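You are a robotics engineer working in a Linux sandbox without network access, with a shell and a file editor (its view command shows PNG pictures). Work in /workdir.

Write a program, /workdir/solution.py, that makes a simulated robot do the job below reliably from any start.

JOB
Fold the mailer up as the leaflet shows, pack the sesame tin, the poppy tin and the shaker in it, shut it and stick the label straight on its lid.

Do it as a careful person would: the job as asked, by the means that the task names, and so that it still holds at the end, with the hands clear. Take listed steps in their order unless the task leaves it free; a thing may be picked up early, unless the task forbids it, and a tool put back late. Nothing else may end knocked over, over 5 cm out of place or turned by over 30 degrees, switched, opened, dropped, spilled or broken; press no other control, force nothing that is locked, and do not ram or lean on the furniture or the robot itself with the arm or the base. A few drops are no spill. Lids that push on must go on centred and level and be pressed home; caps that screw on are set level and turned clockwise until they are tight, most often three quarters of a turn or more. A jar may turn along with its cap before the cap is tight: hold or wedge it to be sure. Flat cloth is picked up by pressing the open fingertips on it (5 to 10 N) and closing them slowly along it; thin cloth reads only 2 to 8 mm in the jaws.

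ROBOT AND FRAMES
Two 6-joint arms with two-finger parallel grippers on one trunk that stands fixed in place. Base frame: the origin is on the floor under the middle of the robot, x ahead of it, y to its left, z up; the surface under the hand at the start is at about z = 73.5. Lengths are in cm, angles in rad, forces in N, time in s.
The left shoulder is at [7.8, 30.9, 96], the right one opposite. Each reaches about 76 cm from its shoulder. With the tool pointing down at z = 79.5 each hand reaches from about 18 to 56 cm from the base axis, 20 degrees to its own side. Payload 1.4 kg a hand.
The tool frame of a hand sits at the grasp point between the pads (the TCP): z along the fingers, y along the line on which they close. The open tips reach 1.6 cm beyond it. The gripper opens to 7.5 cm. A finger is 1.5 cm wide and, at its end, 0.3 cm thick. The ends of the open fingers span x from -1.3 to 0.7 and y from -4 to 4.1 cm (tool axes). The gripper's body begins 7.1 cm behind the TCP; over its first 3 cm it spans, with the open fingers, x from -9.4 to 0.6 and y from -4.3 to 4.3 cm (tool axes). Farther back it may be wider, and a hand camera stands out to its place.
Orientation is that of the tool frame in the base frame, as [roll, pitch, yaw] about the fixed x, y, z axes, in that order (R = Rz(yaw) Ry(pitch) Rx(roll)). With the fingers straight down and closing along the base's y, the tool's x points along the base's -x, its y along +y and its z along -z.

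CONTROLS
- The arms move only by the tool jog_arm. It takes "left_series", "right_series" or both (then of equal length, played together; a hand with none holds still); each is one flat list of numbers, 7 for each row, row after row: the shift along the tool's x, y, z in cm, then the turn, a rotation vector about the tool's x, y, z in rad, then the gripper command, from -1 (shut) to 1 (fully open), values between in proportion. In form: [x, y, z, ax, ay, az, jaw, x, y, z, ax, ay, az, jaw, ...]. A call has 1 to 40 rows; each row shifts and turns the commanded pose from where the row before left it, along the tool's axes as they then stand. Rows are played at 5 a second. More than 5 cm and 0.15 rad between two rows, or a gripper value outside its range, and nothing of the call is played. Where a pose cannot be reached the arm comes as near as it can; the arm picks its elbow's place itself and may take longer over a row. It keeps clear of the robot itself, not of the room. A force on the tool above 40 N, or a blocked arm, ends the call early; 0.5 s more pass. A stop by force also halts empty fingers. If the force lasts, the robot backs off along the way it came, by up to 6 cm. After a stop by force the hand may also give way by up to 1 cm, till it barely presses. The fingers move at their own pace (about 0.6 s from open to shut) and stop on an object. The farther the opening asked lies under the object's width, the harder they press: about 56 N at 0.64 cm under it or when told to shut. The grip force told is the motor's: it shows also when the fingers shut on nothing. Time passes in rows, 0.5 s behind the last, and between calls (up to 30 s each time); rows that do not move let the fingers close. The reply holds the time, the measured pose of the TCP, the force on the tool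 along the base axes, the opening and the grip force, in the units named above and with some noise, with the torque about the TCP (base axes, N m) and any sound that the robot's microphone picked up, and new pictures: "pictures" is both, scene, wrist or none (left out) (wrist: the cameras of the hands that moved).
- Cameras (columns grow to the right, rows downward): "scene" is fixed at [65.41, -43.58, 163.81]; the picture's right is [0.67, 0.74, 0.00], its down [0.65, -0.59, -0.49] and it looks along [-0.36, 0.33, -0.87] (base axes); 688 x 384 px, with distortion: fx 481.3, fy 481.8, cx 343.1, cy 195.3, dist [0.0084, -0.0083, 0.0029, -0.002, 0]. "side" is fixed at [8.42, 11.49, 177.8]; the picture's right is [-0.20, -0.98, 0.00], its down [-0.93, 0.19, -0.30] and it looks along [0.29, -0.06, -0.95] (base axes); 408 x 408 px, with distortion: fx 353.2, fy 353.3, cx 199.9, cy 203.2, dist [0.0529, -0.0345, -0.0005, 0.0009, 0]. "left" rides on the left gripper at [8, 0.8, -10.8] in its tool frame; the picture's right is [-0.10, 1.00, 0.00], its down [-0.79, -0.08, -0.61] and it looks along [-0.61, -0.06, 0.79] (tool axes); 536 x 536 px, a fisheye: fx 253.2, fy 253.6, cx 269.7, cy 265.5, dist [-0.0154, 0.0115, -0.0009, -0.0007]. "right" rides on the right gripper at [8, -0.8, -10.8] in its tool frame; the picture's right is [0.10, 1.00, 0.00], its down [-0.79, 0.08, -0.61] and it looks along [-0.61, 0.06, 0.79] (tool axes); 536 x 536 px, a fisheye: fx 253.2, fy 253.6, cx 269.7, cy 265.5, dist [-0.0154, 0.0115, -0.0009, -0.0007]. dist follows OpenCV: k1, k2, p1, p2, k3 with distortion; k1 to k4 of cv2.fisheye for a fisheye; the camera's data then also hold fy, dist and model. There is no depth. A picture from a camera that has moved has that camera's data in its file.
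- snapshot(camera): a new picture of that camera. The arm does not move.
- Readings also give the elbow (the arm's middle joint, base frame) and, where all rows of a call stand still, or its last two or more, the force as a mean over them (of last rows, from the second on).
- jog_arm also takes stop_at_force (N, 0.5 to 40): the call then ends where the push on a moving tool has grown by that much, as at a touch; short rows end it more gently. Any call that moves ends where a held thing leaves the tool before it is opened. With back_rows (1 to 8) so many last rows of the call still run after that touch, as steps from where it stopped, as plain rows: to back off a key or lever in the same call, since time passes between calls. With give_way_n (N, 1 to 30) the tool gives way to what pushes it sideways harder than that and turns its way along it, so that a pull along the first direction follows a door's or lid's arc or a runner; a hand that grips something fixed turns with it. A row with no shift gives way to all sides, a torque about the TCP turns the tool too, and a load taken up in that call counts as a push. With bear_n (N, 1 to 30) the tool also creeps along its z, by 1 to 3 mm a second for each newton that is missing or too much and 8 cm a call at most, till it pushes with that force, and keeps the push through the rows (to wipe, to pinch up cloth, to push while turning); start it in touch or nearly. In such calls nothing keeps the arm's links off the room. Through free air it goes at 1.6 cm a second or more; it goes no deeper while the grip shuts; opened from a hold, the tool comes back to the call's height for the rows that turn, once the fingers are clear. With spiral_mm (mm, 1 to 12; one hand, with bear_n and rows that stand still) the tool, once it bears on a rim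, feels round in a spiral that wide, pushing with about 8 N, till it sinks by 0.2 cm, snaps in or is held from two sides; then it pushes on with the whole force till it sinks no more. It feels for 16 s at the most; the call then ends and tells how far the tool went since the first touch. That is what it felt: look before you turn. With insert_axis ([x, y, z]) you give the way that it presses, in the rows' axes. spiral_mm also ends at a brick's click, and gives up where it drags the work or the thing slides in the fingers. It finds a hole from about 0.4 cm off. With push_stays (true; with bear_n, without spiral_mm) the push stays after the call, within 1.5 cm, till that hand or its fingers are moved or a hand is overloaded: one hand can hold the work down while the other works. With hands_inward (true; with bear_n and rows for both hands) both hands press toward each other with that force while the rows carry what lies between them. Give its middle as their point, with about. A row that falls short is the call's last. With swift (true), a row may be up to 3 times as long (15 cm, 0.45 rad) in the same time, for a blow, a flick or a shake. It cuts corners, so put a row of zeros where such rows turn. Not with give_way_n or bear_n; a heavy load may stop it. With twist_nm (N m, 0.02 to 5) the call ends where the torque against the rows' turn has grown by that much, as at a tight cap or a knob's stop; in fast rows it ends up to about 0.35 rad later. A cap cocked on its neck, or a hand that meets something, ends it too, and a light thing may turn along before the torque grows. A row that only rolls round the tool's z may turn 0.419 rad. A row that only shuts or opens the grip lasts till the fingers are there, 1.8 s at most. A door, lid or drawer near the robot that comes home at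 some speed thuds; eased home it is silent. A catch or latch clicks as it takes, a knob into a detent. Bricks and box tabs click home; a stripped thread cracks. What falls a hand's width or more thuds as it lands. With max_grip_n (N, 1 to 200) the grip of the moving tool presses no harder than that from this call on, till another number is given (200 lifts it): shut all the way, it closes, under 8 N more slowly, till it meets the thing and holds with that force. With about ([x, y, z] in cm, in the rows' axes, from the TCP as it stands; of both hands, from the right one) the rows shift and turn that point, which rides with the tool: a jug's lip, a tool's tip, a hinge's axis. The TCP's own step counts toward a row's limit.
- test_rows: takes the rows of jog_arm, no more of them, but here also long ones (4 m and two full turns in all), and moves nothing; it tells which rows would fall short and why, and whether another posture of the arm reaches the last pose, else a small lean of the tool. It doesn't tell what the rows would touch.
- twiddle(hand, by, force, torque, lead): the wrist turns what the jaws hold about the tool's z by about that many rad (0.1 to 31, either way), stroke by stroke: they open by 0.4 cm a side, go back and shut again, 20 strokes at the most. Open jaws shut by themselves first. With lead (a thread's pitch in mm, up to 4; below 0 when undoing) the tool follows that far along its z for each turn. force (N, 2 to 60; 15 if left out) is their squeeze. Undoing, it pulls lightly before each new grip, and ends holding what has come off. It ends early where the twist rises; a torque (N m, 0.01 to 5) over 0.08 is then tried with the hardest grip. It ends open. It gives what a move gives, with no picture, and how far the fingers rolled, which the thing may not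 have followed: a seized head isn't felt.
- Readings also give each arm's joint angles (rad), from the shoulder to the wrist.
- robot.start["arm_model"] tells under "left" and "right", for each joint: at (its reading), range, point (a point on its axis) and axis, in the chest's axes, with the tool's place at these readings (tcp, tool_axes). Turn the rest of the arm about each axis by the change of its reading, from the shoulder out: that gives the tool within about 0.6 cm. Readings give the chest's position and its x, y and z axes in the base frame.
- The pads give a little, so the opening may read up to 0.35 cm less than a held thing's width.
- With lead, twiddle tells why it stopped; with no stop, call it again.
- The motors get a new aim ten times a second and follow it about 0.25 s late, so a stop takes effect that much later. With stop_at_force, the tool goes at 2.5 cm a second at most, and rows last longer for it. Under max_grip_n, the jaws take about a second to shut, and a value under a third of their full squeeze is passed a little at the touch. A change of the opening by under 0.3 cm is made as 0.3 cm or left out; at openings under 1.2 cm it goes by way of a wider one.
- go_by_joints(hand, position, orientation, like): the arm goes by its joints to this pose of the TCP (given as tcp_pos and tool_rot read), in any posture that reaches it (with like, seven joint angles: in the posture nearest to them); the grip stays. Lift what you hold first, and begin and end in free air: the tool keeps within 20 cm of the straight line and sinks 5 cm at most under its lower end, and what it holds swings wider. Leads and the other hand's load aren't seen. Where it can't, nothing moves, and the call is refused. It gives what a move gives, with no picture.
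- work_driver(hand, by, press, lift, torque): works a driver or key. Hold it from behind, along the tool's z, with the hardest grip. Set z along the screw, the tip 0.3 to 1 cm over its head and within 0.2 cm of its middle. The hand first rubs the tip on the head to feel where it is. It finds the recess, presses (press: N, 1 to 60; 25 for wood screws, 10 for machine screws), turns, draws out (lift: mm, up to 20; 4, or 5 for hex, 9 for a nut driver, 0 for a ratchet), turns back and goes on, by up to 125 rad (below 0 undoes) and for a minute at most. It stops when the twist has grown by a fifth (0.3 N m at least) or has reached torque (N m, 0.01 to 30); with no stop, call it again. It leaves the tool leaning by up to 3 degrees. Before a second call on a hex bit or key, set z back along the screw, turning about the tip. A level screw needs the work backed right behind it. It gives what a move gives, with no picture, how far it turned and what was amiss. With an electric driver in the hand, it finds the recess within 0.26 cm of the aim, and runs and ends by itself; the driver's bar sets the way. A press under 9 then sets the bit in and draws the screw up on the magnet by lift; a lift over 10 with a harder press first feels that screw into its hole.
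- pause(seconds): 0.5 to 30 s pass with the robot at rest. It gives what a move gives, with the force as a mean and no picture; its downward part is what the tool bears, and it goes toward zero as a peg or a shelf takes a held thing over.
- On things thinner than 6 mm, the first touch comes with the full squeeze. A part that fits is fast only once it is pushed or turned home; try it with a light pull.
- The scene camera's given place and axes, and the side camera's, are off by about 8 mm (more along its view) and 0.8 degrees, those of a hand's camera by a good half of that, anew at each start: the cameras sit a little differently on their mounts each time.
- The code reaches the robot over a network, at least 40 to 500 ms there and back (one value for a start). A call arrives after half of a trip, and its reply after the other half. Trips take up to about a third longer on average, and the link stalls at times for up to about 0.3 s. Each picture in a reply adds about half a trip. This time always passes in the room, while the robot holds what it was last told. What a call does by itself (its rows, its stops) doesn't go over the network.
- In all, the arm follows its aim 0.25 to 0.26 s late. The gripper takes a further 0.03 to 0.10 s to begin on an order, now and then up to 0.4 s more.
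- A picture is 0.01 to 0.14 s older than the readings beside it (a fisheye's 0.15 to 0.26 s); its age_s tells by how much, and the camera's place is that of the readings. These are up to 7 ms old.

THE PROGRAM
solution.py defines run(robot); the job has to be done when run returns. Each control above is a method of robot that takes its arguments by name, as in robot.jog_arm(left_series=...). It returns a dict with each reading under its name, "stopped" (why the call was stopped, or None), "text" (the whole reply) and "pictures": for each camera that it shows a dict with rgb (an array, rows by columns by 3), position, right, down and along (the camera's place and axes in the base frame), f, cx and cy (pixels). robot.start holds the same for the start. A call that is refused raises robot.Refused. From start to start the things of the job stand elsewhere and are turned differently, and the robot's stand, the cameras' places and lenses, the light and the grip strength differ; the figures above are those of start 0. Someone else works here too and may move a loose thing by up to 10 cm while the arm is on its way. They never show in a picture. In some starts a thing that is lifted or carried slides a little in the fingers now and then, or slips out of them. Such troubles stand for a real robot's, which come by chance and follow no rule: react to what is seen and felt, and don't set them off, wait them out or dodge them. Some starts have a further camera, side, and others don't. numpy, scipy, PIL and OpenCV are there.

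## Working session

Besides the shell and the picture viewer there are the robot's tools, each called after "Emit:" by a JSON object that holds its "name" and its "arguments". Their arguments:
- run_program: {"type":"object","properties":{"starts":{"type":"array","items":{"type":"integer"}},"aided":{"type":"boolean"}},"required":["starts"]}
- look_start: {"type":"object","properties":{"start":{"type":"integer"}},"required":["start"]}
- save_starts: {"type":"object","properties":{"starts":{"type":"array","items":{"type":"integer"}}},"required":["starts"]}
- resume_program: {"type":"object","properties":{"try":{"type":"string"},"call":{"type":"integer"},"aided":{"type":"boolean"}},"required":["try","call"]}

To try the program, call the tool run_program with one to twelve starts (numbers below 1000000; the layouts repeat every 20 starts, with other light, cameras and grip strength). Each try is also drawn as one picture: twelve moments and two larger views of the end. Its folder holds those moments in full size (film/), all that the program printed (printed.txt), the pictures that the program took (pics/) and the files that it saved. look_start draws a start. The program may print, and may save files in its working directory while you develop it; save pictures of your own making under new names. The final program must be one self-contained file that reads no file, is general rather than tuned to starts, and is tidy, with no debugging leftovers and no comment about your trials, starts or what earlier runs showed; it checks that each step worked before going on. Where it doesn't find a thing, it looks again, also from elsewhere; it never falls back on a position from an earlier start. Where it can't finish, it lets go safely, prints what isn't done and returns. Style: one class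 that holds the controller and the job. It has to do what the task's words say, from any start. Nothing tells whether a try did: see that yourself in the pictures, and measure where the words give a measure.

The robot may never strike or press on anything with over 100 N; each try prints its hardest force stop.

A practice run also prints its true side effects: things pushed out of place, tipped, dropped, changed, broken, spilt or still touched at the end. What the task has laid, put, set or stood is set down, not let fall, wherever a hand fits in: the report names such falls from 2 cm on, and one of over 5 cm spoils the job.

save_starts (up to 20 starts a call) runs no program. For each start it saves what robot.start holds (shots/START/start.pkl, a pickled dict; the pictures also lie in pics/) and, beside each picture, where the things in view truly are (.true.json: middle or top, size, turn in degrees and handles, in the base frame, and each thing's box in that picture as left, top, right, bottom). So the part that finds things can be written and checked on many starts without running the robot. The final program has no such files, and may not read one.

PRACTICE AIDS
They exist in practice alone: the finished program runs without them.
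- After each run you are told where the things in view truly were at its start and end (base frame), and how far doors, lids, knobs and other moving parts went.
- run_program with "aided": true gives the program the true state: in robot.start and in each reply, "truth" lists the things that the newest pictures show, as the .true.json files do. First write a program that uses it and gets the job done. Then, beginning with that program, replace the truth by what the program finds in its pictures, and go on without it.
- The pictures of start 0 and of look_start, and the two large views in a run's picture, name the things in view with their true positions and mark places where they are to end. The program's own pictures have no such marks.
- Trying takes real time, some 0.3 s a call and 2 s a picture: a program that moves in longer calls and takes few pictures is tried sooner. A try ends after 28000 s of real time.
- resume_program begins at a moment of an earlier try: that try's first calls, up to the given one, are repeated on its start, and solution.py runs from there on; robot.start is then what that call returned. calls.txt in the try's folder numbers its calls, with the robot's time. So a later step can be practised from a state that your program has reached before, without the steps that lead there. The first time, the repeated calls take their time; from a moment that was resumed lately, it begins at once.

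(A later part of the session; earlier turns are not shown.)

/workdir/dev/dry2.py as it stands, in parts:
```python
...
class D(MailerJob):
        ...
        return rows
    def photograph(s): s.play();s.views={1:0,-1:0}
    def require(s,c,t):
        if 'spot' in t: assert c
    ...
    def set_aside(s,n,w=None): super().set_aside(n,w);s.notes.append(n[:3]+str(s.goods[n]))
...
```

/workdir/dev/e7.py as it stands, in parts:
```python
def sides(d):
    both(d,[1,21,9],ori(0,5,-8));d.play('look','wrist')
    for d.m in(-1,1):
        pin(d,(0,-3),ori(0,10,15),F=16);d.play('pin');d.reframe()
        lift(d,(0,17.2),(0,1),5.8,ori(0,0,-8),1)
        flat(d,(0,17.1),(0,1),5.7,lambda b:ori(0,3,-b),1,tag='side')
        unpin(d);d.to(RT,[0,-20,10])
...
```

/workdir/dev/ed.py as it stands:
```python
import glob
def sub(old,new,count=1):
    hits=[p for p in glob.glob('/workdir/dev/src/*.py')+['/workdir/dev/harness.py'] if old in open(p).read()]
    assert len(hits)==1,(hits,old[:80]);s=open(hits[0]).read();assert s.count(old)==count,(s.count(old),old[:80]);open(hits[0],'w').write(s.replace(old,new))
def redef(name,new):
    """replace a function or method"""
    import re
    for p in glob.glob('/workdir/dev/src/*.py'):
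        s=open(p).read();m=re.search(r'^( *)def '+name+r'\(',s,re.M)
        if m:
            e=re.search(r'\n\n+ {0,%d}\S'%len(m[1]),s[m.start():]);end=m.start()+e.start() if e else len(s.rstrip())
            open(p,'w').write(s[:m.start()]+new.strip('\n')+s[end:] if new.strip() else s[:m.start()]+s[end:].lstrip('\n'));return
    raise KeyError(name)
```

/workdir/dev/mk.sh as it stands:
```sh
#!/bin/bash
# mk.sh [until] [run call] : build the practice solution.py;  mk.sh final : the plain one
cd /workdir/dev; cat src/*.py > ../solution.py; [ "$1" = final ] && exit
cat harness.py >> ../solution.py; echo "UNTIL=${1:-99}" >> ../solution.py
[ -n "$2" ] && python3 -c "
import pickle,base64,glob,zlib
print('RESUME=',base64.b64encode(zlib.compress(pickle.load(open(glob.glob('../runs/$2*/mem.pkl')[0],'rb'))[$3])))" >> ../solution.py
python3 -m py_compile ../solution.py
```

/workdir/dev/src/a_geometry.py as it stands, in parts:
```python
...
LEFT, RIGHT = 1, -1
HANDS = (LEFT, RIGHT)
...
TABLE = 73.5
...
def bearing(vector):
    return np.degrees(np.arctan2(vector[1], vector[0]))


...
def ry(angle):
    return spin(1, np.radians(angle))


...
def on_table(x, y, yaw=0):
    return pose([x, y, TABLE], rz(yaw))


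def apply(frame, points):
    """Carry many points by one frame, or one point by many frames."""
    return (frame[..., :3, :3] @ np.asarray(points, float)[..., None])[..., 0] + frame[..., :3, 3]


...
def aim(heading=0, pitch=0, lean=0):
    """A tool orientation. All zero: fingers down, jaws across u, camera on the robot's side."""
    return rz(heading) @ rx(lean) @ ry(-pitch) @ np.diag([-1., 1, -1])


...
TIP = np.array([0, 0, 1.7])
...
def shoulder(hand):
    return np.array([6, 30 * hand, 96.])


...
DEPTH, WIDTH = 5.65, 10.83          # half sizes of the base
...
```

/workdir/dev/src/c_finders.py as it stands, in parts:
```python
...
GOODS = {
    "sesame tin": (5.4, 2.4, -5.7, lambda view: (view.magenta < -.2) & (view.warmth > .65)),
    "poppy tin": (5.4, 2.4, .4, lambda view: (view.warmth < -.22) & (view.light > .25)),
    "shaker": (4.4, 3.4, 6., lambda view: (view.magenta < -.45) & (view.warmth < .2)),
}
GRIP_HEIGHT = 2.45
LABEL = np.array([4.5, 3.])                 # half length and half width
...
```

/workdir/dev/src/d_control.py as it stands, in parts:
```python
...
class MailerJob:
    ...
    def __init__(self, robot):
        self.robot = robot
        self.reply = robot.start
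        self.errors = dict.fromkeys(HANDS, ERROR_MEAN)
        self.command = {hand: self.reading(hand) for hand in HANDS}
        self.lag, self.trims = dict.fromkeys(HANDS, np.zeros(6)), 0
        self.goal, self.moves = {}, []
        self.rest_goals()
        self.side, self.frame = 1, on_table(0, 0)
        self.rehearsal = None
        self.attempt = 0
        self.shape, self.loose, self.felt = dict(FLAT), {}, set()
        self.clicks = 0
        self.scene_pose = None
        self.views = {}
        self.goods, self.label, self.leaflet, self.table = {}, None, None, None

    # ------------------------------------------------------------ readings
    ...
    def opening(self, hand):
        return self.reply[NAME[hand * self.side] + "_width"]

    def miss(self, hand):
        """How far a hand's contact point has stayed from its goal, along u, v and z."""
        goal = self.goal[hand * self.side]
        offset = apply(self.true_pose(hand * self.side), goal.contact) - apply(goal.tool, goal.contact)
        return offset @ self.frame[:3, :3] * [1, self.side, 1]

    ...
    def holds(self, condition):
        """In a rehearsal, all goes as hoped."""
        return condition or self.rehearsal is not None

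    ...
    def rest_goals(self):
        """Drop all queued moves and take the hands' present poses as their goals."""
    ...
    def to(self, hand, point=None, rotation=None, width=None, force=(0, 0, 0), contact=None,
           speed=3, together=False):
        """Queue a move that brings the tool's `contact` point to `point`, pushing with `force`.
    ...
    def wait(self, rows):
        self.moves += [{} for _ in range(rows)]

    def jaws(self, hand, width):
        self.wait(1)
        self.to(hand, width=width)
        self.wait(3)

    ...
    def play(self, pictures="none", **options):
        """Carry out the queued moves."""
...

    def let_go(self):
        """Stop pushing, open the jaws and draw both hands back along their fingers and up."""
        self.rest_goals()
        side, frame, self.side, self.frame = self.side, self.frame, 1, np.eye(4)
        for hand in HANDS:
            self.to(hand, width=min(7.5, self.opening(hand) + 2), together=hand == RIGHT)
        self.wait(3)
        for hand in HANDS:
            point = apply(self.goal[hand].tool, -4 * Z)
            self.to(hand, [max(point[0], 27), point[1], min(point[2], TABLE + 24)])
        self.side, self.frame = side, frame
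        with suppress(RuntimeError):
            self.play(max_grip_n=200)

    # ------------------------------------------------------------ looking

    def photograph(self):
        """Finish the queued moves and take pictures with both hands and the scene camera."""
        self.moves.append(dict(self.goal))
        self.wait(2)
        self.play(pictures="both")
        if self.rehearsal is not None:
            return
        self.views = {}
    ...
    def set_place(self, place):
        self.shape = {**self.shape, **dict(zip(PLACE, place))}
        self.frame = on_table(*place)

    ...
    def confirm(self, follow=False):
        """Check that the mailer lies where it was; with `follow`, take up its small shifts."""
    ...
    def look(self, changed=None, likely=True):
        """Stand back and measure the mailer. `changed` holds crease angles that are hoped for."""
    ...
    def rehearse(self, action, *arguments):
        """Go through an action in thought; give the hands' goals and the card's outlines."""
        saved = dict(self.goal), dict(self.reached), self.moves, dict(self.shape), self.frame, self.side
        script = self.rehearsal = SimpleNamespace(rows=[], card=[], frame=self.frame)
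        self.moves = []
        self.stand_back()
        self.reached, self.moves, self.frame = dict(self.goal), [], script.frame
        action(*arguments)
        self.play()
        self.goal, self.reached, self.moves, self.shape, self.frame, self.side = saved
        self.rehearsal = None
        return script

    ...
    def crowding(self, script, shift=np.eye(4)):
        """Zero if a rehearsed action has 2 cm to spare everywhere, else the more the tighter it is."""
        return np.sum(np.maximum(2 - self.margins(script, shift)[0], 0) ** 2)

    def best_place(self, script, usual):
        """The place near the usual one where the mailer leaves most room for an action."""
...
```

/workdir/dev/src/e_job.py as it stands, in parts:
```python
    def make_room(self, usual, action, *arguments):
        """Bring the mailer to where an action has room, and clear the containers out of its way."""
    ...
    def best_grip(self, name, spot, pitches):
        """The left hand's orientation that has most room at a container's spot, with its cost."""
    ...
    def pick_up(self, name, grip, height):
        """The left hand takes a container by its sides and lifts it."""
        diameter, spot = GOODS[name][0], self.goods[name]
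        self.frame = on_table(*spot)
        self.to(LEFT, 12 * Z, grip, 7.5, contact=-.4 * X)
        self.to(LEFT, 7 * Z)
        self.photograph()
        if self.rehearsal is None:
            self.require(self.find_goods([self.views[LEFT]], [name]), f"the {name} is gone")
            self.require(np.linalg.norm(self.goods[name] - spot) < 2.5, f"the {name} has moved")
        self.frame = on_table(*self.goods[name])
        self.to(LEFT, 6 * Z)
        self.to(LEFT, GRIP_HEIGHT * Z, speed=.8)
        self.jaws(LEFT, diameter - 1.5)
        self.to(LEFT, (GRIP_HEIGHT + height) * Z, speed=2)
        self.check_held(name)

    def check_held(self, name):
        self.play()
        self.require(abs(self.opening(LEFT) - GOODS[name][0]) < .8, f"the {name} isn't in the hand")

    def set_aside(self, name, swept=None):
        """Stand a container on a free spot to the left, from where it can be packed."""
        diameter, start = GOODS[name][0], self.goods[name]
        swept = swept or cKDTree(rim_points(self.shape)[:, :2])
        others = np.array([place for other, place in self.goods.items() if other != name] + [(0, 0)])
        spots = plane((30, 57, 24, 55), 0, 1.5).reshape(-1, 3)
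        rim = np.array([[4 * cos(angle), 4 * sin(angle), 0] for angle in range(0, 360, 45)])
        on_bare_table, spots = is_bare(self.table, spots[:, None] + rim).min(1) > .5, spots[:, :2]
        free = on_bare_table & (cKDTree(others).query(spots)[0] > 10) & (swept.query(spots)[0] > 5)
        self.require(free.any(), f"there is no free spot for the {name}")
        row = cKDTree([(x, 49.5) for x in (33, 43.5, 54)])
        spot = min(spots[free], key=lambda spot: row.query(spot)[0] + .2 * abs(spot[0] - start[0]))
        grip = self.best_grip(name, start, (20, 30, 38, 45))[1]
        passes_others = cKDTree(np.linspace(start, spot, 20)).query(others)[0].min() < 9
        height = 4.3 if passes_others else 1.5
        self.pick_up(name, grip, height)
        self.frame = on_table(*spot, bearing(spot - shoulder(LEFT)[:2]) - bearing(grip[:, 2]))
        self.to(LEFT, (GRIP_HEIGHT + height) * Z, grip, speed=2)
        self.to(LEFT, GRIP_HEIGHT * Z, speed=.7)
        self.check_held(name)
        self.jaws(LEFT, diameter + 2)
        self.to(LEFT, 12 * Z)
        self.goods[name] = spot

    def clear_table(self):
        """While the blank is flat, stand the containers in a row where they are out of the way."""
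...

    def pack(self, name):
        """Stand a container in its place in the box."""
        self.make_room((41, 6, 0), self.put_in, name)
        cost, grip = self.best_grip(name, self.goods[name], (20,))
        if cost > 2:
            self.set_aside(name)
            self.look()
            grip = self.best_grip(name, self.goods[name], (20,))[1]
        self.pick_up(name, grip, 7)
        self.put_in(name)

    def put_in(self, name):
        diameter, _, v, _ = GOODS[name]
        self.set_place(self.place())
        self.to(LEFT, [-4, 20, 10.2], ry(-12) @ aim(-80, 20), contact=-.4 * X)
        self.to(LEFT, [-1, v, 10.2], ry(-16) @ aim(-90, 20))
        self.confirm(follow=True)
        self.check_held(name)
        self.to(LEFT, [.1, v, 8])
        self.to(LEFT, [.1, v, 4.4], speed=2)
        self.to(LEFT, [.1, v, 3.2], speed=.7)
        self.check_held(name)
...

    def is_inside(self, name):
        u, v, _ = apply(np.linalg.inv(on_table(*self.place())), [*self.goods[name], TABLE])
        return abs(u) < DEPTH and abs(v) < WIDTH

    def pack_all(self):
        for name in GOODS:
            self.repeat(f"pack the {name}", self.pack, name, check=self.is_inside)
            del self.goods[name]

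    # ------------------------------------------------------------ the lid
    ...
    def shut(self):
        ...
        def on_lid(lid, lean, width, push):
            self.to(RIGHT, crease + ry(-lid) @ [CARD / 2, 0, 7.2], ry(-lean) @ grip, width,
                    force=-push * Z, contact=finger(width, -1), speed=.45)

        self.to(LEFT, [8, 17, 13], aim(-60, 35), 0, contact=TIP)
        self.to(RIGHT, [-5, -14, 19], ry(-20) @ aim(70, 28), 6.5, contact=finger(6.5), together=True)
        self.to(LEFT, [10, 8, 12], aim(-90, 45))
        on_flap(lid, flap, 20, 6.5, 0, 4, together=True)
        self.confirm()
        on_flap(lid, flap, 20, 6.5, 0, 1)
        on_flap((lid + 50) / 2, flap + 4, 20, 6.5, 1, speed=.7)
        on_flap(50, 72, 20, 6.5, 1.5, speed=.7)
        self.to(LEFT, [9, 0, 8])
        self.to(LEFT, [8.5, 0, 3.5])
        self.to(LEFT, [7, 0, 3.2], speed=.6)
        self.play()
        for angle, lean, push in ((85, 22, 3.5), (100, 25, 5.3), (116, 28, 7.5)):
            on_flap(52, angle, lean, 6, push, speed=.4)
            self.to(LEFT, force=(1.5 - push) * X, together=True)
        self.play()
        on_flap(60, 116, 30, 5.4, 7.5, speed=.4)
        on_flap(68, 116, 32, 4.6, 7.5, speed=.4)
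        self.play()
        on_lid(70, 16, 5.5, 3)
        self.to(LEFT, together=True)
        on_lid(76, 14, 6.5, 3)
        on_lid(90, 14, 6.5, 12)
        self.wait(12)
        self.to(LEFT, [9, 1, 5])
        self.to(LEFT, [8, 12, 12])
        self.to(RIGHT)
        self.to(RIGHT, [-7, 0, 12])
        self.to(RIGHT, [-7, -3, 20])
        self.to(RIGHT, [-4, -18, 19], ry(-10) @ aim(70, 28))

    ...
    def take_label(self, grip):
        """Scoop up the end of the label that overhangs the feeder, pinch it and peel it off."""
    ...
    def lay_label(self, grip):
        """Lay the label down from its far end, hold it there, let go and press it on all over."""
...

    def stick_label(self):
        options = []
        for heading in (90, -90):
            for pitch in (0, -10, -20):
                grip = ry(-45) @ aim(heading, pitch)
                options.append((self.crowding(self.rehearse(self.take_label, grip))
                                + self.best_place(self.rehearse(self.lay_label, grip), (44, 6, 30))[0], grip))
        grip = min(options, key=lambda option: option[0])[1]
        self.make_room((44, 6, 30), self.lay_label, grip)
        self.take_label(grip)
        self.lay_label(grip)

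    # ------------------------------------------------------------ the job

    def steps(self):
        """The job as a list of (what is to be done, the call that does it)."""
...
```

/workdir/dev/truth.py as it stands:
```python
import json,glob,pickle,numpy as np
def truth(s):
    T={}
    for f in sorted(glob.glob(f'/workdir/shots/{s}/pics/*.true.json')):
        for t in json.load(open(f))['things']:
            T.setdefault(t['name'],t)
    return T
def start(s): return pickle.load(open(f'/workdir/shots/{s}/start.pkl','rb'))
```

View /workdir/dev/v.png

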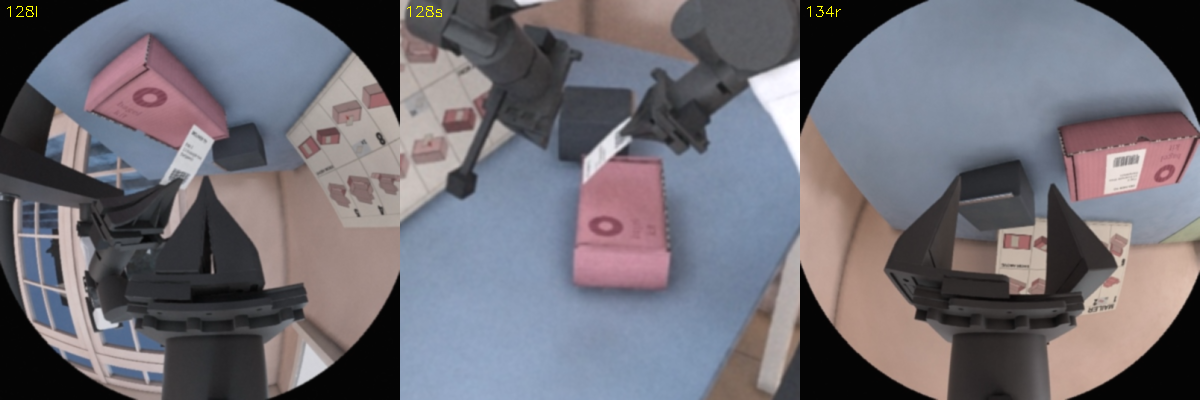

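```bash
cd /workdir/dev; cat > p.py <<'E'
from ed import *
redef('let_go','''
    def let_go(self):
        """Set down what is carried, open the jaws, and draw the hands back and to the sides."""
        self.rest_goals()
        side, frame, self.side = self.side, self.frame, 1
        if self.carried:
            with suppress(RuntimeError):
                self.frame = np.eye(4)
                self.to(LEFT, [*self.goal[LEFT].tool[:2, 3], TABLE + CARRY_HEIGHT], contact=np.zeros(3))
                self.set_down(*self.carried, CARRY_HEIGHT)
        self.frame, self.carried = np.eye(4), None
        for hand in HANDS:
            self.to(hand, width=min(7.5, self.opening(hand) + 2), contact=TIP, together=hand == RIGHT)
        self.wait(3)
        for hand in HANDS:
            tool = self.goal[hand].tool
            x, y, z = apply(tool, -np.clip(TABLE + 19 - tool[2, 3], 2, 7) * Z)
            self.to(hand, [max(x, 27), y, z])
            self.to(hand, [max(x, 27), y + hand * np.clip(18 - hand * (y - self.shape["y"]), 0, 14), z])
        self.side, self.frame = side, frame
        with suppress(RuntimeError):
            self.play(max_grip_n=200)
''')
sub('GRIP_HEIGHT = 2.45','GRIP_HEIGHT, CARRY_HEIGHT = 2.45, 10.3')
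sub('''        self.goods, self.label, self.leaflet, self.table = {}, None, None, None
''','''        self.goods, self.packed, self.carried = {}, {}, None
        self.label, self.leaflet, self.table = None, None, None
''')
sub('''        self.to(LEFT, (GRIP_HEIGHT + height) * Z, speed=2)
        self.check_held(name)
''','''        self.to(LEFT, height * Z, speed=2)
        self.carried = name, self.frame, grip
        self.check_held(name)

    def set_down(self, name, frame, grip, height):
        self.frame = frame
        self.to(LEFT, height * Z, grip, contact=-.4 * X, speed=2)
        self.to(LEFT, min(height, 5) * Z)
        self.to(LEFT, GRIP_HEIGHT * Z, speed=.7)
        self.release(name, 2)
        self.to(LEFT, 12 * Z)
''')
redef('check_held','''
    def check_held(self, name):
        self.play()
        if not self.holds(abs(self.opening(LEFT) - GOODS[name][0]) < .8):
            self.carried = None
            raise RuntimeError(f"the {name} isn't in the hand")

    def release(self, name, gap):
        self.check_held(name)
        if self.rehearsal is None:
            self.goods[name], self.carried = apply(self.goal[LEFT].tool, -.4 * X)[:2], None
        self.jaws(LEFT, GOODS[name][0] + gap)
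''')
sub('''        diameter, start = GOODS[name][0], self.goods[name]
''','''        start = self.goods[name]
''')
sub('''        height = 4.3 if passes_others else 1.5
        self.pick_up(name, grip, height)
        self.frame = on_table(*spot, bearing(spot - shoulder(LEFT)[:2]) - bearing(grip[:, 2]))
        self.to(LEFT, (GRIP_HEIGHT + height) * Z, grip, speed=2)
        self.to(LEFT, GRIP_HEIGHT * Z, speed=.7)
        self.check_held(name)
        self.jaws(LEFT, diameter + 2)
        self.to(LEFT, 12 * Z)
        self.goods[name] = spot
''','''        self.pick_up(name, grip, height)
        turn = bearing(spot - shoulder(LEFT)[:2]) - bearing(grip[:, 2])
        self.set_down(name, on_table(*spot, turn), grip, height)

    def travel_height(self, name, target):
        """A container is carried just above the table, or just above the others in its way."""
        way = cKDTree(np.linspace(self.goods[name], target, 20))
        return GRIP_HEIGHT + max([1.5] + [GOODS[other][1] + 1 for other, place in self.goods.items()
                                          if other != name and way.query(place)[0] < 9])
''')
sub('''        passes_others = cKDTree(np.linspace(start, spot, 20)).query(others)[0].min() < 9
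''','''        height = self.travel_height(name, spot)
''')
redef('pack','''
    def pack(self, name):
        """Stand a container in the box, in its own place or the nearest one that is free."""
        diameter, _, usual, _ = GOODS[name]

        def misfit(v):
            gaps = [np.linalg.norm(place - [0, v]) - (diameter + GOODS[other][0]) / 2
                    for other, place in self.packed.items()]
            return abs(v - usual) - 50 * min([.3] + gaps)

        v = min(np.arange(-6, 6.1, .1), key=misfit)
        self.make_room((41, 6, 0), self.put_in, name, v)
        cost, grip = self.best_grip(name, self.goods[name], (20,))
        if cost > 2:
            self.set_aside(name)
            self.look()
            grip = self.best_grip(name, self.goods[name], (20,))[1]
        height = self.travel_height(name, apply(self.frame, [-2, 20, 0])[:2]) + .5
        self.pick_up(name, grip, height)
        self.put_in(name, v, height)
''')
redef('put_in','''
    def put_in(self, name, v, height=5):
        self.set_place(self.place())
        self.to(LEFT, [-2, 20, height], aim(-60, 20), contact=-.4 * X)
        self.confirm(follow=True)
        self.check_held(name)
        self.to(LEFT, [-2, 18, CARRY_HEIGHT], ry(-16) @ aim(-80, 20))
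        self.to(LEFT, [-1, v, CARRY_HEIGHT], ry(-16) @ aim(-90, 20))
        self.to(LEFT, [.1, v, 8])
        self.to(LEFT, [.1, v, 4.5], speed=2)
        self.to(LEFT, [.1, v, 3.2], speed=.7)
        self.release(name, .7)
        self.to(LEFT, [-.5, v, 9])
        self.to(LEFT, [-2, v, 11])
        self.to(LEFT, [-4, 20, 12], ry(-12) @ aim(-75, 20))
''')
redef('is_inside','''
    def is_packed(self, name):
        """Whether a container stands in the box; if so, it no longer counts as on the table."""
        place = apply(np.linalg.inv(on_table(*self.place())), [*self.goods[name], TABLE])[:2]
        if all(abs(place) < (DEPTH, WIDTH)):
            self.packed[name] = place
            del self.goods[name]
        return name in self.packed
''')
sub('''check=self.is_inside)
            del self.goods[name]
''','''check=self.is_packed)
''')
# shut
sub('''        self.to(LEFT, [9, 0, 8])
        self.to(LEFT, [8.5, 0, 3.5])
        self.to(LEFT, [7, 0, 3.2], speed=.6)''','''        self.to(LEFT, [9, -2.8, 8])
        self.to(LEFT, [8.5, -2.8, 3.5])
        self.to(LEFT, [7, -2.8, 3.2], speed=.6)''')
sub('''            self.to(LEFT, force=(1.5 - push) * X, together=True)
        self.play()
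''','''            self.to(LEFT, force=(1.5 - push) * X, together=True)
            self.play()
''')
sub('''        self.play()
        on_lid(70, 16, 5.5, 3)''','''        self.play()
        self.require(self.miss(RIGHT)[0] < 2.2, "the finger slid off the tuck flap")
        on_lid(70, 16, 5.5, 3)''')
sub('self.to(LEFT, [9, 1, 5])','self.to(LEFT, [9, -1, 5])')
redef('stick_label','''
    def stick_label(self):
        """Choose the grip that has most room both at the feeder and over the lid, and use it."""
        options = []
        for heading in (90, -90):
            for pitch in (0, -10, -20):
                lay = ry(-45) @ aim(heading, pitch)
                cost = self.best_place(self.rehearse(self.lay_label, lay), (44, 6, 30))[0]
                for take in (lay, ry(15) @ lay, ry(20) @ lay):
                    options.append((cost + self.crowding(self.rehearse(self.take_label, take)), take, lay))
        _, take, lay = min(options, key=lambda option: option[0])
        self.make_room((44, 6, 30), self.lay_label, lay)
        self.take_label(take)
        self.lay_label(lay)
''')
E
python3 p.py; ./mk.sh; sed -i 's/^    def require(s,c,t):/    def holds(s,c): return True\n    def require(s,c,t):/' dry2.py; sed -i "s/^    def photograph(s): s.play/    def measure2(s): pass\n&/" dry2.py; time OMP_NUM_THREADS=1 LIM=0 python3 dry2.py 2>&1 | sed 's/calls [0-9]* t [0-9]* cpu [0-9]*//' | cut -c1-220
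```

```text
0   | crease front wall HH:-0.5
1   | crease front wall HH:-0.5
2   | find things cF:-0.4 | clear table cF:-0.4 | fold left back ear cF:-0.4 | crease front wall HH:-0.5
3   | crease front wall HH:-0.5
4   | crease front wall HH:-0.5
5   | crease front wall HH:-0.5
6   | crease front wall HH:-0.5
7   | crease front wall HH:-0.5
8   | crease front wall HH:-0.5
9   | crease front wall HH:-0.5
10   | find things cF:-0.6 cL:-0.3 | clear table cF:-0.6 cL:-0.3 | fold left back ear cF:-0.6 cL:-0.3 | crease front wall HH:-0.5
11   | crease front wall HH:-0.5
12   | find things cF:-0.2 | clear table cF:-0.2 | fold left back ear cF:-0.2 | crease front wall HH:-0.5
13   | crease front wall HH:-0.5
14   | crease front wall HH:-0.5
15   | crease front wall HH:-0.5
16   | crease front wall HH:-0.5
17   | crease front wall HH:-0.5
18   | find things cF:-0.6 | clear table cF:-0.6 | fold left back ear cF:-0.6 | crease front wall HH:-0.5
19   | find things cL:-0.6 | clear table cL:-0.6 | fold left back ear cL:-0.6 | crease front wall HH:-0.5
real	2m10.567s
user	4m6.459s
sys	0m0.216s
```

```bash
cd /workdir/dev; cat > p.py <<'E'
from ed import *
sub('''[-2, 20, height], aim(-60, 20), contact''','''[-4, 21, height], ry(-10) @ aim(-80, 20), contact''')
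sub('''[-2, 18, CARRY_HEIGHT], ry(-16) @ aim(-80, 20))''','''[-3, 18, CARRY_HEIGHT], ry(-16) @ aim(-85, 20))''')
sub('''apply(self.frame, [-2, 20, 0])''','''apply(self.frame, [-4, 21, 0])''')
E
python3 p.py; ./mk.sh; OMP_NUM_THREADS=1 LIM=0 python3 dry2.py 9 | cut -c1-150
```

```text
9 calls 139 t 568 cpu 24 
  find things
  clear table ses[33.  49.5] sha[43.5 49.5] pop[54.  49.5]
  fold left back ear ->[31.  3.  0.]
  fold right back ear
  raise walls
  crease front wall ->[35.  4. -9.] HH:-0.5
  fold front ears
  lift left side flap
  lift right side flap
  roll left side wall ->[42.  8.  0.]
  roll right side wall
  pack tins and shaker
  crease lid
  shut lid
  stick label on ->[44.  6. 30.]
```

Emit:
{"name": "run_program", "arguments": {"starts": [23,25,28,32,20,27,33,22,24,29,31,35], "aided": true}}

```text
start 23: the program ran to its end; ended at 538 s after 119 calls; force stops 1, the hardest at 40 N; side effects: none; picture: runs/063_start23/film.png
truly, at the start (base frame, cm): mailer middle [28.7, -6.7, 73.6], turned -89.0 degrees; sesame tin middle [53.0, 17.8, 74.7], turned 170.0 degrees; mailer inside top [29.1, -6.7, 73.8], turned -89.0 degrees; poppy tin middle [34.6, 28.9, 74.7], turned 106.0 degrees; shaker middle [47.1, 31.3, 75.2], turned 161.0 degrees; label middle [49.4, -38.8, 81.0], turned -71.0 degrees; mailer back wall middle [37.3, -6.6, 73.6], turned to -0.0 degrees (shut 90.0, open 0.0); mailer right back ear middle [37.4, -19.5, 73.6], turned to 0.0 degrees (shut 90.0, open 0.0); mailer right outer wall middle [29.0, -20.5, 73.6], turned to 0.0 degrees (shut 90.0, open 0.0); mailer lid middle [45.6, -6.4, 73.6], turned to -0.0 degrees (shut 90.0, open 0.0); mailer front wall middle [20.2, -6.9, 73.6], turned to -0.0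 degrees (shut 90.0, open 0.0); mailer right wall top middle [29.1, -23.7, 73.6], turned to 0.0 degrees (shut 90.0, open 0.0); mailer right lid wing middle [46.0, -18.2, 73.6], turned to 0.0 degrees (shut 90.0, open 0.0); mailer right front ear middle [20.6, -19.9, 73.6], turned to -0.0 degrees (shut 90.0, open 0.0); mailer left back ear middle [36.9, 6.4, 73.6], turned to 0.0 degrees (shut 90.0, open 0.0); mailer left outer wall middle [28.4, 7.0, 73.6], turned to 0.0 degrees (shut 90.0, open 0.0)
truly, at the end (base frame, cm): mailer middle [45.2, 3.8, 79.3], turned -79.0 degrees; sesame tin middle [53.6, 49.8, 74.7], turned -152.0 degrees; mailer inside top [45.4, 3.9, 78.9], turned -79.0 degrees; poppy tin middle [32.9, 49.8, 74.7], turned 144.0 degrees; shaker middle [43.2, 49.6, 75.2], turned -174.0 degrees; label middle [49.4, -38.8, 81.0], turned -71.0 degrees; mailer left front ear middle [45.7, 14.6, 82.7], turned to 89.6 degrees (shut 90.0, open 0.0); mailer left outer wall middle [46.1, 15.0, 79.6], turned to 89.6 degrees (shut 90.0, open 0.0); mailer left inner wall middle [46.3, 14.4, 79.6], turned to 99.5 degrees (shut 90.0, open 0.0); mailer left wall top middle [49.0, 15.2, 79.9], turned to 79.7 degrees (shut 90.0, open 0.0); mailer right front ear middle [49.5, -6.0, 82.7], turned to 89.5 degrees (shut 90.0, open 0.0); mailer left back ear middle [46.3, 14.7, 76.4], turned to 89.5 degrees (shut 90.0, open 0.0); mailer right outer wall middle [50.0, -6.3, 79.6], turned to 89.6 degrees (shut 90.0, open 0.0); mailer right inner wall middle [50.1, -5.6, 79.6], turned to 100.2 degrees (shut 90.0, open 0.0); mailer front wall middle [47.4, 4.3, 85.2], turned to 89.2 degrees (shut 90.0, open 0.0); mailer right wall top middle [52.9, -5.4, 79.9], turned to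 79.0 degrees (shut 90.0, open 0.0)
truly, parts that move: mailer back wall turns from 90 (shut) to 0 (open) degrees: -0 at the start, -0 to 92.4 on the way, 89.3 at the end; mailer right back ear turns from 90 (shut) to 0 (open) degrees: 0 at the start, 0 to 97.9 on the way, 89.5 at the end; mailer right outer wall turns from 90 (shut) to 0 (open) degrees: 0 at the start, 0 to 90.3 on the way, 89.6 at the end; mailer lid turns from 90 (shut) to 0 (open) degrees: -0 at the start, -1.2 to 0.1 on the way, -1.2 at the end; mailer front wall turns from 90 (shut) to 0 (open) degrees: -0 at the start, -0 to 148.4 on the way, 89.2 at the end; mailer right wall top turns from 90 (shut) to 0 (open) degrees: 0 at the start, 0 to 89.4 on the way, 79 at the end; mailer right lid wing turns from 90 (shut) to 0 (open) degrees: 0 at the start, 0 to 1 on the way, 0.9 at the end; mailer right front ear turns from 90 (shut) to 0 (open) degrees: -0 at the start, -27.3 to 172.1 on the way, 89.5 at the end
While trying to roll the left side wall: the tabs didn't click
While trying to pack the sesame tin: a pose was out of reach

start 25: the program ran to its end; ended at 771 s after 167 calls; force stops 0; side effects: none; picture: runs/063_start25/film.png
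truly, at the start (base frame, cm): mailer middle [32.3, -1.8, 73.6], turned -77.0 degrees; sesame tin middle [45.0, 27.4, 74.7], turned -148.0 degrees; mailer inside top [32.7, -1.7, 73.8], turned -77.0 degrees; poppy tin middle [63.5, 28.3, 74.7], turned 36.0 degrees; shaker middle [34.2, 27.5, 75.2], turned 104.0 degrees; label middle [45.4, -32.3, 81.0], turned -105.0 degrees; mailer front wall middle [24.0, -3.7, 73.6], turned to 0.0 degrees (shut 90.0, open 0.0); mailer left back ear middle [37.6, 12.7, 73.6], turned to 0.0 degrees (shut 90.0, open 0.0); mailer right front ear middle [27.0, -16.4, 73.6], turned to -0.0 degrees (shut 90.0, open 0.0); mailer left inner wall middle [27.8, 17.8, 73.6], turned to 0.0 degrees (shut 90.0, open 0.0); mailer left wall top middle [28.5, 14.7, 73.6], turned to 0.0 degrees (shut 90.0, open 0.0); mailer right outer wall middle [35.4, -15.2, 73.6], turned to 0.0 degrees (shut 90.0, open 0.0); mailer left lid wing middle [46.3, 13.5, 73.6], turned to 0.0 degrees (shut 90.0, open 0.0); mailer left outer wall middle [29.2, 11.6, 73.6], turned to 0.0 degrees (shut 90.0, open 0.0); mailer back wall middle [40.7, 0.1, 73.6], turned to -0.0 degrees (shut 90.0, open 0.0); mailer left front ear middle [21.2, 8.9, 73.6], turned to -0.0 degrees (shut 90.0, open 0.0)
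truly, at the end (base frame, cm): mailer middle [36.4, 4.5, 73.6], turned -76.0 degrees; sesame tin middle [39.2, -0.6, 75.0], turned 140.0 degrees; mailer inside top [36.8, 4.6, 73.8], turned -76.0 degrees; poppy tin middle [37.9, 5.3, 75.0], turned -41.0 degrees; shaker middle [36.1, 11.5, 75.5], turned 31.0 degrees; label middle [45.4, -32.3, 81.0], turned -105.0 degrees; mailer left lid wing middle [34.6, 13.6, 82.7], turned to 103.0 degrees (shut 90.0, open 0.0); mailer right lid wing middle [39.2, -4.8, 82.6], turned to 88.3 degrees (shut 90.0, open 0.0); mailer left wall top middle [33.8, 14.7, 79.5], turned to 82.6 degrees (shut 90.0, open 0.0); mailer right wall top middle [38.9, -5.7, 79.5], turned to 83.8 degrees (shut 90.0, open 0.0); mailer right front ear middle [35.9, -6.4, 76.4], turned to 89.5 degrees (shut 90.0, open 0.0); mailer left outer wall middle [33.8, 15.0, 76.6], turned to 89.6 degrees (shut 90.0, open 0.0); mailer left back ear middle [36.9, 15.5, 76.4], turned to 89.5 degrees (shut 90.0, open 0.0); mailer left inner wall middle [33.9, 14.4, 76.7], turned to 96.7 degrees (shut 90.0, open 0.0); mailer right outer wall middle [39.0, -6.0, 76.6], turned to 89.6 degrees (shut 90.0, open 0.0); mailer right inner wall middle [38.8, -5.3, 76.7], turned to 95.4 degrees (shut 90.0, open 0.0)
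truly, parts that move: mailer front wall turns from 90 (shut) to 0 (open) degrees: 0 at the start, 0 to 159.6 on the way, 90 at the end; mailer left back ear turns from 90 (shut) to 0 (open) degrees: 0 at the start, 0 to 91.7 on the way, 89.5 at the end; mailer right front ear turns from 90 (shut) to 0 (open) degrees: -0 at the start, -67.2 to 172.1 on the way, 89.5 at the end; mailer left inner wall turns from 90 (shut) to 0 (open) degrees: 0 at the start, 0 to 111.3 on the way, 96.7 at the end; mailer left wall top turns from 90 (shut) to 0 (open) degrees: 0 at the start, 0 to 84.3 on the way, 82.6 at the end; mailer right outer wall turns from 90 (shut) to 0 (open) degrees: 0 at the start, 0 to 90 on the way, 89.6 at the end; mailer left lid wing turns from 90 (shut) to 0 (open) degrees: 0 at the start, 0 to 172 on the way, 103 at the end; mailer left outer wall turns from 90 (shut) to 0 (open) degrees: 0 at the start, -0.7 to 90.4 on the way, 89.6 at the end
While trying to crease the front wall: the front wall wasn't pressed down
While trying to shut the lid: stopped in row 3 (left hand): the arm was blocked (hand on something outside); the commanded pose is now the measured one
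While trying to shut the lid: stopped in row 2 (left hand): the arm was blocked (hand on something outside); the commanded pose is now the measured one
While trying to shut the lid: stopped in row 1 (left hand): the arm was blocked (arm near the other arm); the commanded pose is now the measured one
While trying to shut the lid: stopped in row 2 (left hand): the arm was blocked (arm near the other arm); the commanded pose is now the measured one
While trying to shut the lid: stopped in row 2 (left hand): the arm was blocked (hand on something outside); the commanded pose is now the measured one

start 28: the program ran to its end; ended at 748 s after 154 calls; force stops 0; side effects: none; picture: runs/063_start28/film.png
truly, at the start (base frame, cm): mailer middle [32.3, 1.7, 73.6], turned -110.0 degrees; sesame tin middle [34.6, 33.0, 74.7], turned 116.0 degrees; mailer inside top [32.7, 1.6, 73.8], turned -110.0 degrees; poppy tin middle [53.1, 24.3, 74.7], turned -133.0 degrees; shaker middle [46.4, 34.4, 75.2], turned 132.0 degrees; label middle [42.8, -35.0, 81.0], turned -120.0 degrees; mailer front wall middle [24.3, 4.6, 73.6], turned to 0.0 degrees (shut 90.0, open 0.0); mailer right outer wall middle [27.6, -11.2, 73.6], turned to 0.0 degrees (shut 90.0, open 0.0); mailer right front ear middle [19.9, -7.6, 73.6], turned to -0.0 degrees (shut 90.0, open 0.0); mailer right wall top middle [26.5, -14.3, 73.6], turned to 0.0 degrees (shut 90.0, open 0.0); mailer back wall middle [40.3, -1.2, 73.6], turned to -0.0 degrees (shut 90.0, open 0.0); mailer right back ear middle [35.8, -13.4, 73.6], turned to 0.0 degrees (shut 90.0, open 0.0); mailer left front ear middle [28.8, 16.8, 73.6], turned to -0.0 degrees (shut 90.0, open 0.0); mailer right inner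 wall middle [25.4, -17.2, 73.6], turned to 0.0 degrees (shut 90.0, open 0.0); mailer left inner wall middle [39.2, 20.7, 73.6], turned to 0.0 degrees (shut 90.0, open 0.0); mailer left wall top middle [38.1, 17.7, 73.6], turned to 0.0 degrees (shut 90.0, open 0.0)
truly, at the end (base frame, cm): mailer middle [41.9, -1.1, 73.6], turned -85.0 degrees; sesame tin middle [32.8, 49.0, 74.7], turned 145.0 degrees; mailer inside top [42.3, -1.0, 73.8], turned -85.0 degrees; poppy tin middle [53.8, 49.5, 74.7], turned -104.0 degrees; shaker middle [43.5, 49.3, 75.2], turned 153.0 degrees; label middle [42.8, -35.0, 81.0], turned -120.0 degrees; mailer left inner wall middle [40.8, 12.0, 81.0], turned to 74.0 degrees (shut 90.0, open 0.0); mailer left wall top middle [40.6, 13.5, 78.5], turned to 1.7 degrees (shut 90.0, open 0.0); mailer right inner wall middle [43.5, -20.6, 76.8], turned to 0.0 degrees (shut 90.0, open 0.0); mailer right wall top middle [43.3, -17.6, 75.7], turned to 0.2 degrees (shut 90.0, open 0.0); mailer right front ear middle [39.6, -11.3, 76.4], turned to 101.0 degrees (shut 90.0, open 0.0); mailer right outer wall middle [43.0, -14.6, 74.6], turned to 19.7 degrees (shut 90.0, open 0.0); mailer left outer wall middle [40.8, 11.5, 76.0], turned to 52.0 degrees (shut 90.0, open 0.0); mailer right back ear middle [48.6, -11.0, 77.4], turned to 91.2 degrees (shut 90.0, open 0.0); mailer left front ear middle [37.9, 8.6, 76.4], turned to 102.6 degrees (shut 90.0, open 0.0); mailer left back ear middle [46.8, 9.8, 77.4], turned to 91.3 degrees (shut 90.0, open 0.0)
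truly, parts that move: mailer front wall turns from 90 (shut) to 0 (open) degrees: 0 at the start, 0 to 159.5 on the way, 90.3 at the end; mailer right outer wall turns from 90 (shut) to 0 (open) degrees: 0 at the start, 0 to 21.9 on the way, 19.7 at the end; mailer right front ear turns from 90 (shut) to 0 (open) degrees: -0 at the start, -67.4 to 172.1 on the way, 101 at the end; mailer right wall top turns from 90 (shut) to 0 (open) degrees: 0 at the start, 0 to 0.4 on the way, 0.2 at the end; mailer back wall turns from 90 (shut) to 0 (open) degrees: -0 at the start, -0.1 to 92.4 on the way, 78.3 at the end; mailer right back ear turns from 90 (shut) to 0 (open) degrees: 0 at the start, 0 to 97.7 on the way, 91.2 at the end; mailer left front ear turns from 90 (shut) to 0 (open) degrees: -0 at the start, -65.5 to 172.1 on the way, 102.6 at the end; mailer right inner wall turns from 90 (shut) to 0 (open) degrees: 0 at the start, 0 to 0.1 on the way, 0 at the end
While trying to set the poppy tin aside: the poppy tin has moved
While trying to raise the walls: a pose was out of reach
While trying to crease the front wall: the front wall wasn't pressed down
While trying to roll the left side wall: the tabs didn't click
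While trying to roll the left side wall: the tabs didn't click
While trying to roll the left side wall: the tabs didn't click
While trying to roll the left side wall: the tabs didn't click
While trying to roll the left side wall: the tabs didn't click

start 32: the program ran to its end; ended at 863 s after 182 calls; force stops 0; side effects: none; picture: runs/063_start32/film.png
truly, at the start (base frame, cm): mailer middle [32.6, -5.9, 73.6], turned -124.0 degrees; sesame tin middle [39.4, 32.4, 74.7], turned -75.0 degrees; mailer inside top [33.0, -6.1, 73.8], turned -124.0 degrees; poppy tin middle [51.9, 33.0, 74.7], turned 64.0 degrees; shaker middle [50.1, 16.4, 75.2], turned 139.0 degrees; label middle [50.9, -33.4, 81.0], turned -121.0 degrees; mailer front wall middle [25.5, -1.2, 73.6], turned to 0.0 degrees (shut 90.0, open 0.0); mailer right front ear middle [18.5, -12.0, 73.6], turned to -0.0 degrees (shut 90.0, open 0.0); mailer right outer wall middle [25.0, -17.3, 73.6], turned to 0.0 degrees (shut 90.0, open 0.0); mailer right wall top middle [23.2, -20.0, 73.6], turned to 0.0 degrees (shut 90.0, open 0.0); mailer back wall middle [39.8, -10.6, 73.6], turned to -0.0 degrees (shut 90.0, open 0.0); mailer right back ear middle [32.5, -21.3, 73.6], turned to 0.0 degrees (shut 90.0, open 0.0); mailer right inner wall middle [21.5, -22.7, 73.6], turned to 0.0 degrees (shut 90.0, open 0.0); mailer left front ear middle [32.8, 9.6, 73.6], turned to -0.0 degrees (shut 90.0, open 0.0); mailer left outer wall middle [40.3, 5.6, 73.6], turned to 0.0 degrees (shut 90.0, open 0.0); mailer left back ear middle [46.8, 0.3, 73.6], turned to 0.0 degrees (shut 90.0, open 0.0)
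truly, at the end (base frame, cm): mailer middle [40.5, 7.7, 73.6], turned -88.0 degrees; sesame tin middle [42.0, 2.0, 75.0], turned -169.0 degrees; mailer inside top [40.9, 7.7, 73.8], turned -88.0 degrees; poppy tin middle [41.6, 7.6, 75.0], turned -24.0 degrees; shaker middle [40.9, 13.5, 75.5], turned 47.0 degrees; label middle [50.9, -33.4, 81.0], turned -121.0 degrees; mailer left lid wing middle [43.9, 19.6, 84.8], turned to 20.4 degrees (shut 90.0, open 0.0); mailer right lid wing middle [45.4, -3.9, 84.9], turned to 1.0 degrees (shut 90.0, open 0.0); mailer right wall top middle [40.9, -2.8, 79.5], turned to 83.5 degrees (shut 90.0, open 0.0); mailer left wall top middle [40.1, 18.2, 79.5], turned to 79.6 degrees (shut 90.0, open 0.0); mailer right front ear middle [37.7, -2.9, 76.4], turned to 89.5 degrees (shut 90.0, open 0.0); mailer right outer wall middle [40.9, -3.1, 76.6], turned to 89.6 degrees (shut 90.0, open 0.0); mailer left outer wall middle [40.1, 18.6, 76.6], turned to 89.6 degrees (shut 90.0, open 0.0); mailer right inner wall middle [40.9, -2.4, 76.7], turned to 95.7 degrees (shut 90.0, open 0.0); mailer left front ear middle [36.9, 18.1, 76.4], turned to 89.5 degrees (shut 90.0, open 0.0); mailer left inner wall middle [40.1, 17.9, 76.7], turned to 99.6 degrees (shut 90.0, open 0.0)
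truly, parts that move: mailer front wall turns from 90 (shut) to 0 (open) degrees: 0 at the start, 0 to 158.7 on the way, 89.5 at the end; mailer right front ear turns from 90 (shut) to 0 (open) degrees: -0 at the start, -65.6 to 172.1 on the way, 89.5 at the end; mailer right outer wall turns from 90 (shut) to 0 (open) degrees: 0 at the start, 0 to 90.5 on the way, 89.6 at the end; mailer right wall top turns from 90 (shut) to 0 (open) degrees: 0 at the start, 0 to 84.3 on the way, 83.5 at the end; mailer back wall turns from 90 (shut) to 0 (open) degrees: -0 at the start, -0 to 91 on the way, 90.7 at the end; mailer right back ear turns from 90 (shut) to 0 (open) degrees: 0 at the start, 0 to 92.3 on the way, 89.5 at the end; mailer right inner wall turns from 90 (shut) to 0 (open) degrees: 0 at the start, 0 to 110.8 on the way, 95.7 at the end; mailer left front ear turns from 90 (shut) to 0 (open) degrees: -0 at the start, -63.3 to 172.1 on the way, 89.5 at the end
While trying to set the poppy tin aside: the poppy tin has moved
While trying to raise the walls: the base didn't tip up
While trying to crease the front wall: the front wall wasn't pressed down
While trying to crease the lid: a wing didn't fold
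While trying to crease the lid: a wing didn't fold
While trying to crease the lid: a wing didn't fold
While trying to crease the lid: a wing didn't fold
While trying to crease the lid: a wing didn't fold

start 20: the program ran to its end; ended at 838 s after 182 calls; force stops 0; side effects: none; picture: runs/063_start20/film.png
truly, at the start (base frame, cm): mailer middle [27.8, -11.0, 73.6], turned -102.0 degrees; sesame tin middle [54.9, 8.4, 74.7], turned 28.0 degrees; mailer inside top [28.2, -11.1, 73.8], turned -102.0 degrees; poppy tin middle [47.6, 31.8, 74.7], turned 169.0 degrees; shaker middle [45.6, 5.2, 75.2], turned -57.0 degrees; label middle [36.1, -40.3, 81.0], turned -63.0 degrees; mailer left inner wall middle [31.9, 8.7, 73.6], turned to 0.0 degrees (shut 90.0, open 0.0); mailer left wall top middle [31.3, 5.6, 73.6], turned to 0.0 degrees (shut 90.0, open 0.0); mailer left outer wall middle [30.6, 2.4, 73.6], turned to 0.0 degrees (shut 90.0, open 0.0); mailer back wall middle [36.2, -12.8, 73.6], turned to -0.0 degrees (shut 90.0, open 0.0); mailer right back ear middle [33.4, -25.5, 73.6], turned to 0.0 degrees (shut 90.0, open 0.0); mailer left back ear middle [38.7, 0.0, 73.6], turned to 0.0 degrees (shut 90.0, open 0.0); mailer right lid wing middle [42.1, -26.1, 73.6], turned to 0.0 degrees (shut 90.0, open 0.0); mailer lid middle [44.4, -14.5, 73.6], turned to -0.0 degrees (shut 90.0, open 0.0); mailer left front ear middle [22.2, 3.4, 73.6], turned to -0.0 degrees (shut 90.0, open 0.0); mailer right outer wall middle [25.0, -24.5, 73.6], turned to 0.0 degrees (shut 90.0, open 0.0)
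truly, at the end (base frame, cm): mailer middle [42.5, 7.7, 73.6], turned -65.0 degrees; sesame tin middle [46.1, 2.9, 75.0], turned 35.0 degrees; mailer inside top [42.8, 7.9, 73.8], turned -65.0 degrees; poppy tin middle [43.2, 8.6, 75.0], turned 99.0 degrees; shaker middle [40.4, 14.1, 75.5], turned -94.0 degrees; label middle [36.1, -40.3, 81.0], turned -63.0 degrees; mailer left lid wing middle [39.1, 16.3, 82.7], turned to 102.9 degrees (shut 90.0, open 0.0); mailer left wall top middle [38.0, 17.3, 79.5], turned to 82.7 degrees (shut 90.0, open 0.0); mailer right lid wing middle [46.9, -0.5, 82.7], turned to 99.6 degrees (shut 90.0, open 0.0); mailer left back ear middle [40.8, 18.5, 76.4], turned to 89.5 degrees (shut 90.0, open 0.0); mailer right wall top middle [46.9, -1.8, 79.5], turned to 82.8 degrees (shut 90.0, open 0.0); mailer left outer wall middle [37.9, 17.6, 76.6], turned to 89.6 degrees (shut 90.0, open 0.0); mailer right front ear middle [44.0, -3.2, 76.4], turned to 89.5 degrees (shut 90.0, open 0.0); mailer left inner wall middle [38.2, 16.9, 76.7], turned to 96.5 degrees (shut 90.0, open 0.0); mailer left front ear middle [35.2, 15.9, 76.4], turned to 89.5 degrees (shut 90.0, open 0.0); mailer right outer wall middle [47.0, -2.1, 76.6], turned to 89.6 degrees (shut 90.0, open 0.0)
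truly, parts that move: mailer left inner wall turns from 90 (shut) to 0 (open) degrees: 0 at the start, 0 to 110.3 on the way, 96.5 at the end; mailer left wall top turns from 90 (shut) to 0 (open) degrees: 0 at the start, 0 to 83 on the way, 82.7 at the end; mailer left outer wall turns from 90 (shut) to 0 (open) degrees: 0 at the start, 0 to 90 on the way, 89.6 at the end; mailer back wall turns from 90 (shut) to 0 (open) degrees: -0 at the start, -0 to 92.4 on the way, 91.3 at the end; mailer right back ear turns from 90 (shut) to 0 (open) degrees: 0 at the start, 0 to 91.3 on the way, 89.5 at the end; mailer left back ear turns from 90 (shut) to 0 (open) degrees: 0 at the start, 0 to 91.1 on the way, 89.5 at the end; mailer right lid wing turns from 90 (shut) to 0 (open) degrees: 0 at the start, 0 to 172 on the way, 99.6 at the end; mailer lid turns from 90 (shut) to 0 (open) degrees: -0 at the start, -1 to 59.4 on the way, 34.8 at the end
While trying to crease the front wall: the front wall wasn't pressed down
While trying to pack the sesame tin: the sesame tin has moved
While trying to shut the lid: stopped in row 3 (left hand): the arm was blocked (hand on something outside); the commanded pose is now the measured one
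While trying to shut the lid: stopped in row 3 (left hand): the arm was blocked (hand on something outside); the commanded pose is now the measured one
While trying to shut the lid: a pose was out of reach
While trying to shut the lid: a pose was out of reach
While trying to shut the lid: a pose was out of reach

start 27: the program ran to its end; ended at 801 s after 158 calls; force stops 0; side effects: none; picture: runs/063_start27/film.png
truly, at the start (base frame, cm): mailer middle [28.1, -4.4, 73.6], turned -114.0 degrees; sesame tin middle [63.5, 10.9, 74.7], turned 111.0 degrees; mailer inside top [28.4, -4.5, 73.8], turned -114.0 degrees; poppy tin middle [34.5, 29.2, 74.7], turned 3.0 degrees; shaker middle [50.5, 25.4, 75.2], turned 52.0 degrees; label middle [47.5, -36.8, 81.0], turned -83.0 degrees; mailer left wall top middle [34.9, 11.2, 73.6], turned to 0.0 degrees (shut 90.0, open 0.0); mailer back wall middle [35.9, -7.8, 73.6], turned to -0.0 degrees (shut 90.0, open 0.0); mailer left outer wall middle [33.6, 8.2, 73.6], turned to 0.0 degrees (shut 90.0, open 0.0); mailer left front ear middle [25.5, 10.9, 73.6], turned to -0.0 degrees (shut 90.0, open 0.0); mailer left inner wall middle [36.1, 14.1, 73.6], turned to 0.0 degrees (shut 90.0, open 0.0); mailer right back ear middle [30.6, -19.6, 73.6], turned to 0.0 degrees (shut 90.0, open 0.0); mailer right outer wall middle [22.6, -17.0, 73.6], turned to 0.0 degrees (shut 90.0, open 0.0); mailer lid middle [43.6, -11.1, 73.6], turned to -0.0 degrees (shut 90.0, open 0.0); mailer left back ear middle [41.0, 4.2, 73.6], turned to 0.0 degrees (shut 90.0, open 0.0); mailer right lid wing middle [38.9, -22.0, 73.6], turned to 0.0 degrees (shut 90.0, open 0.0)
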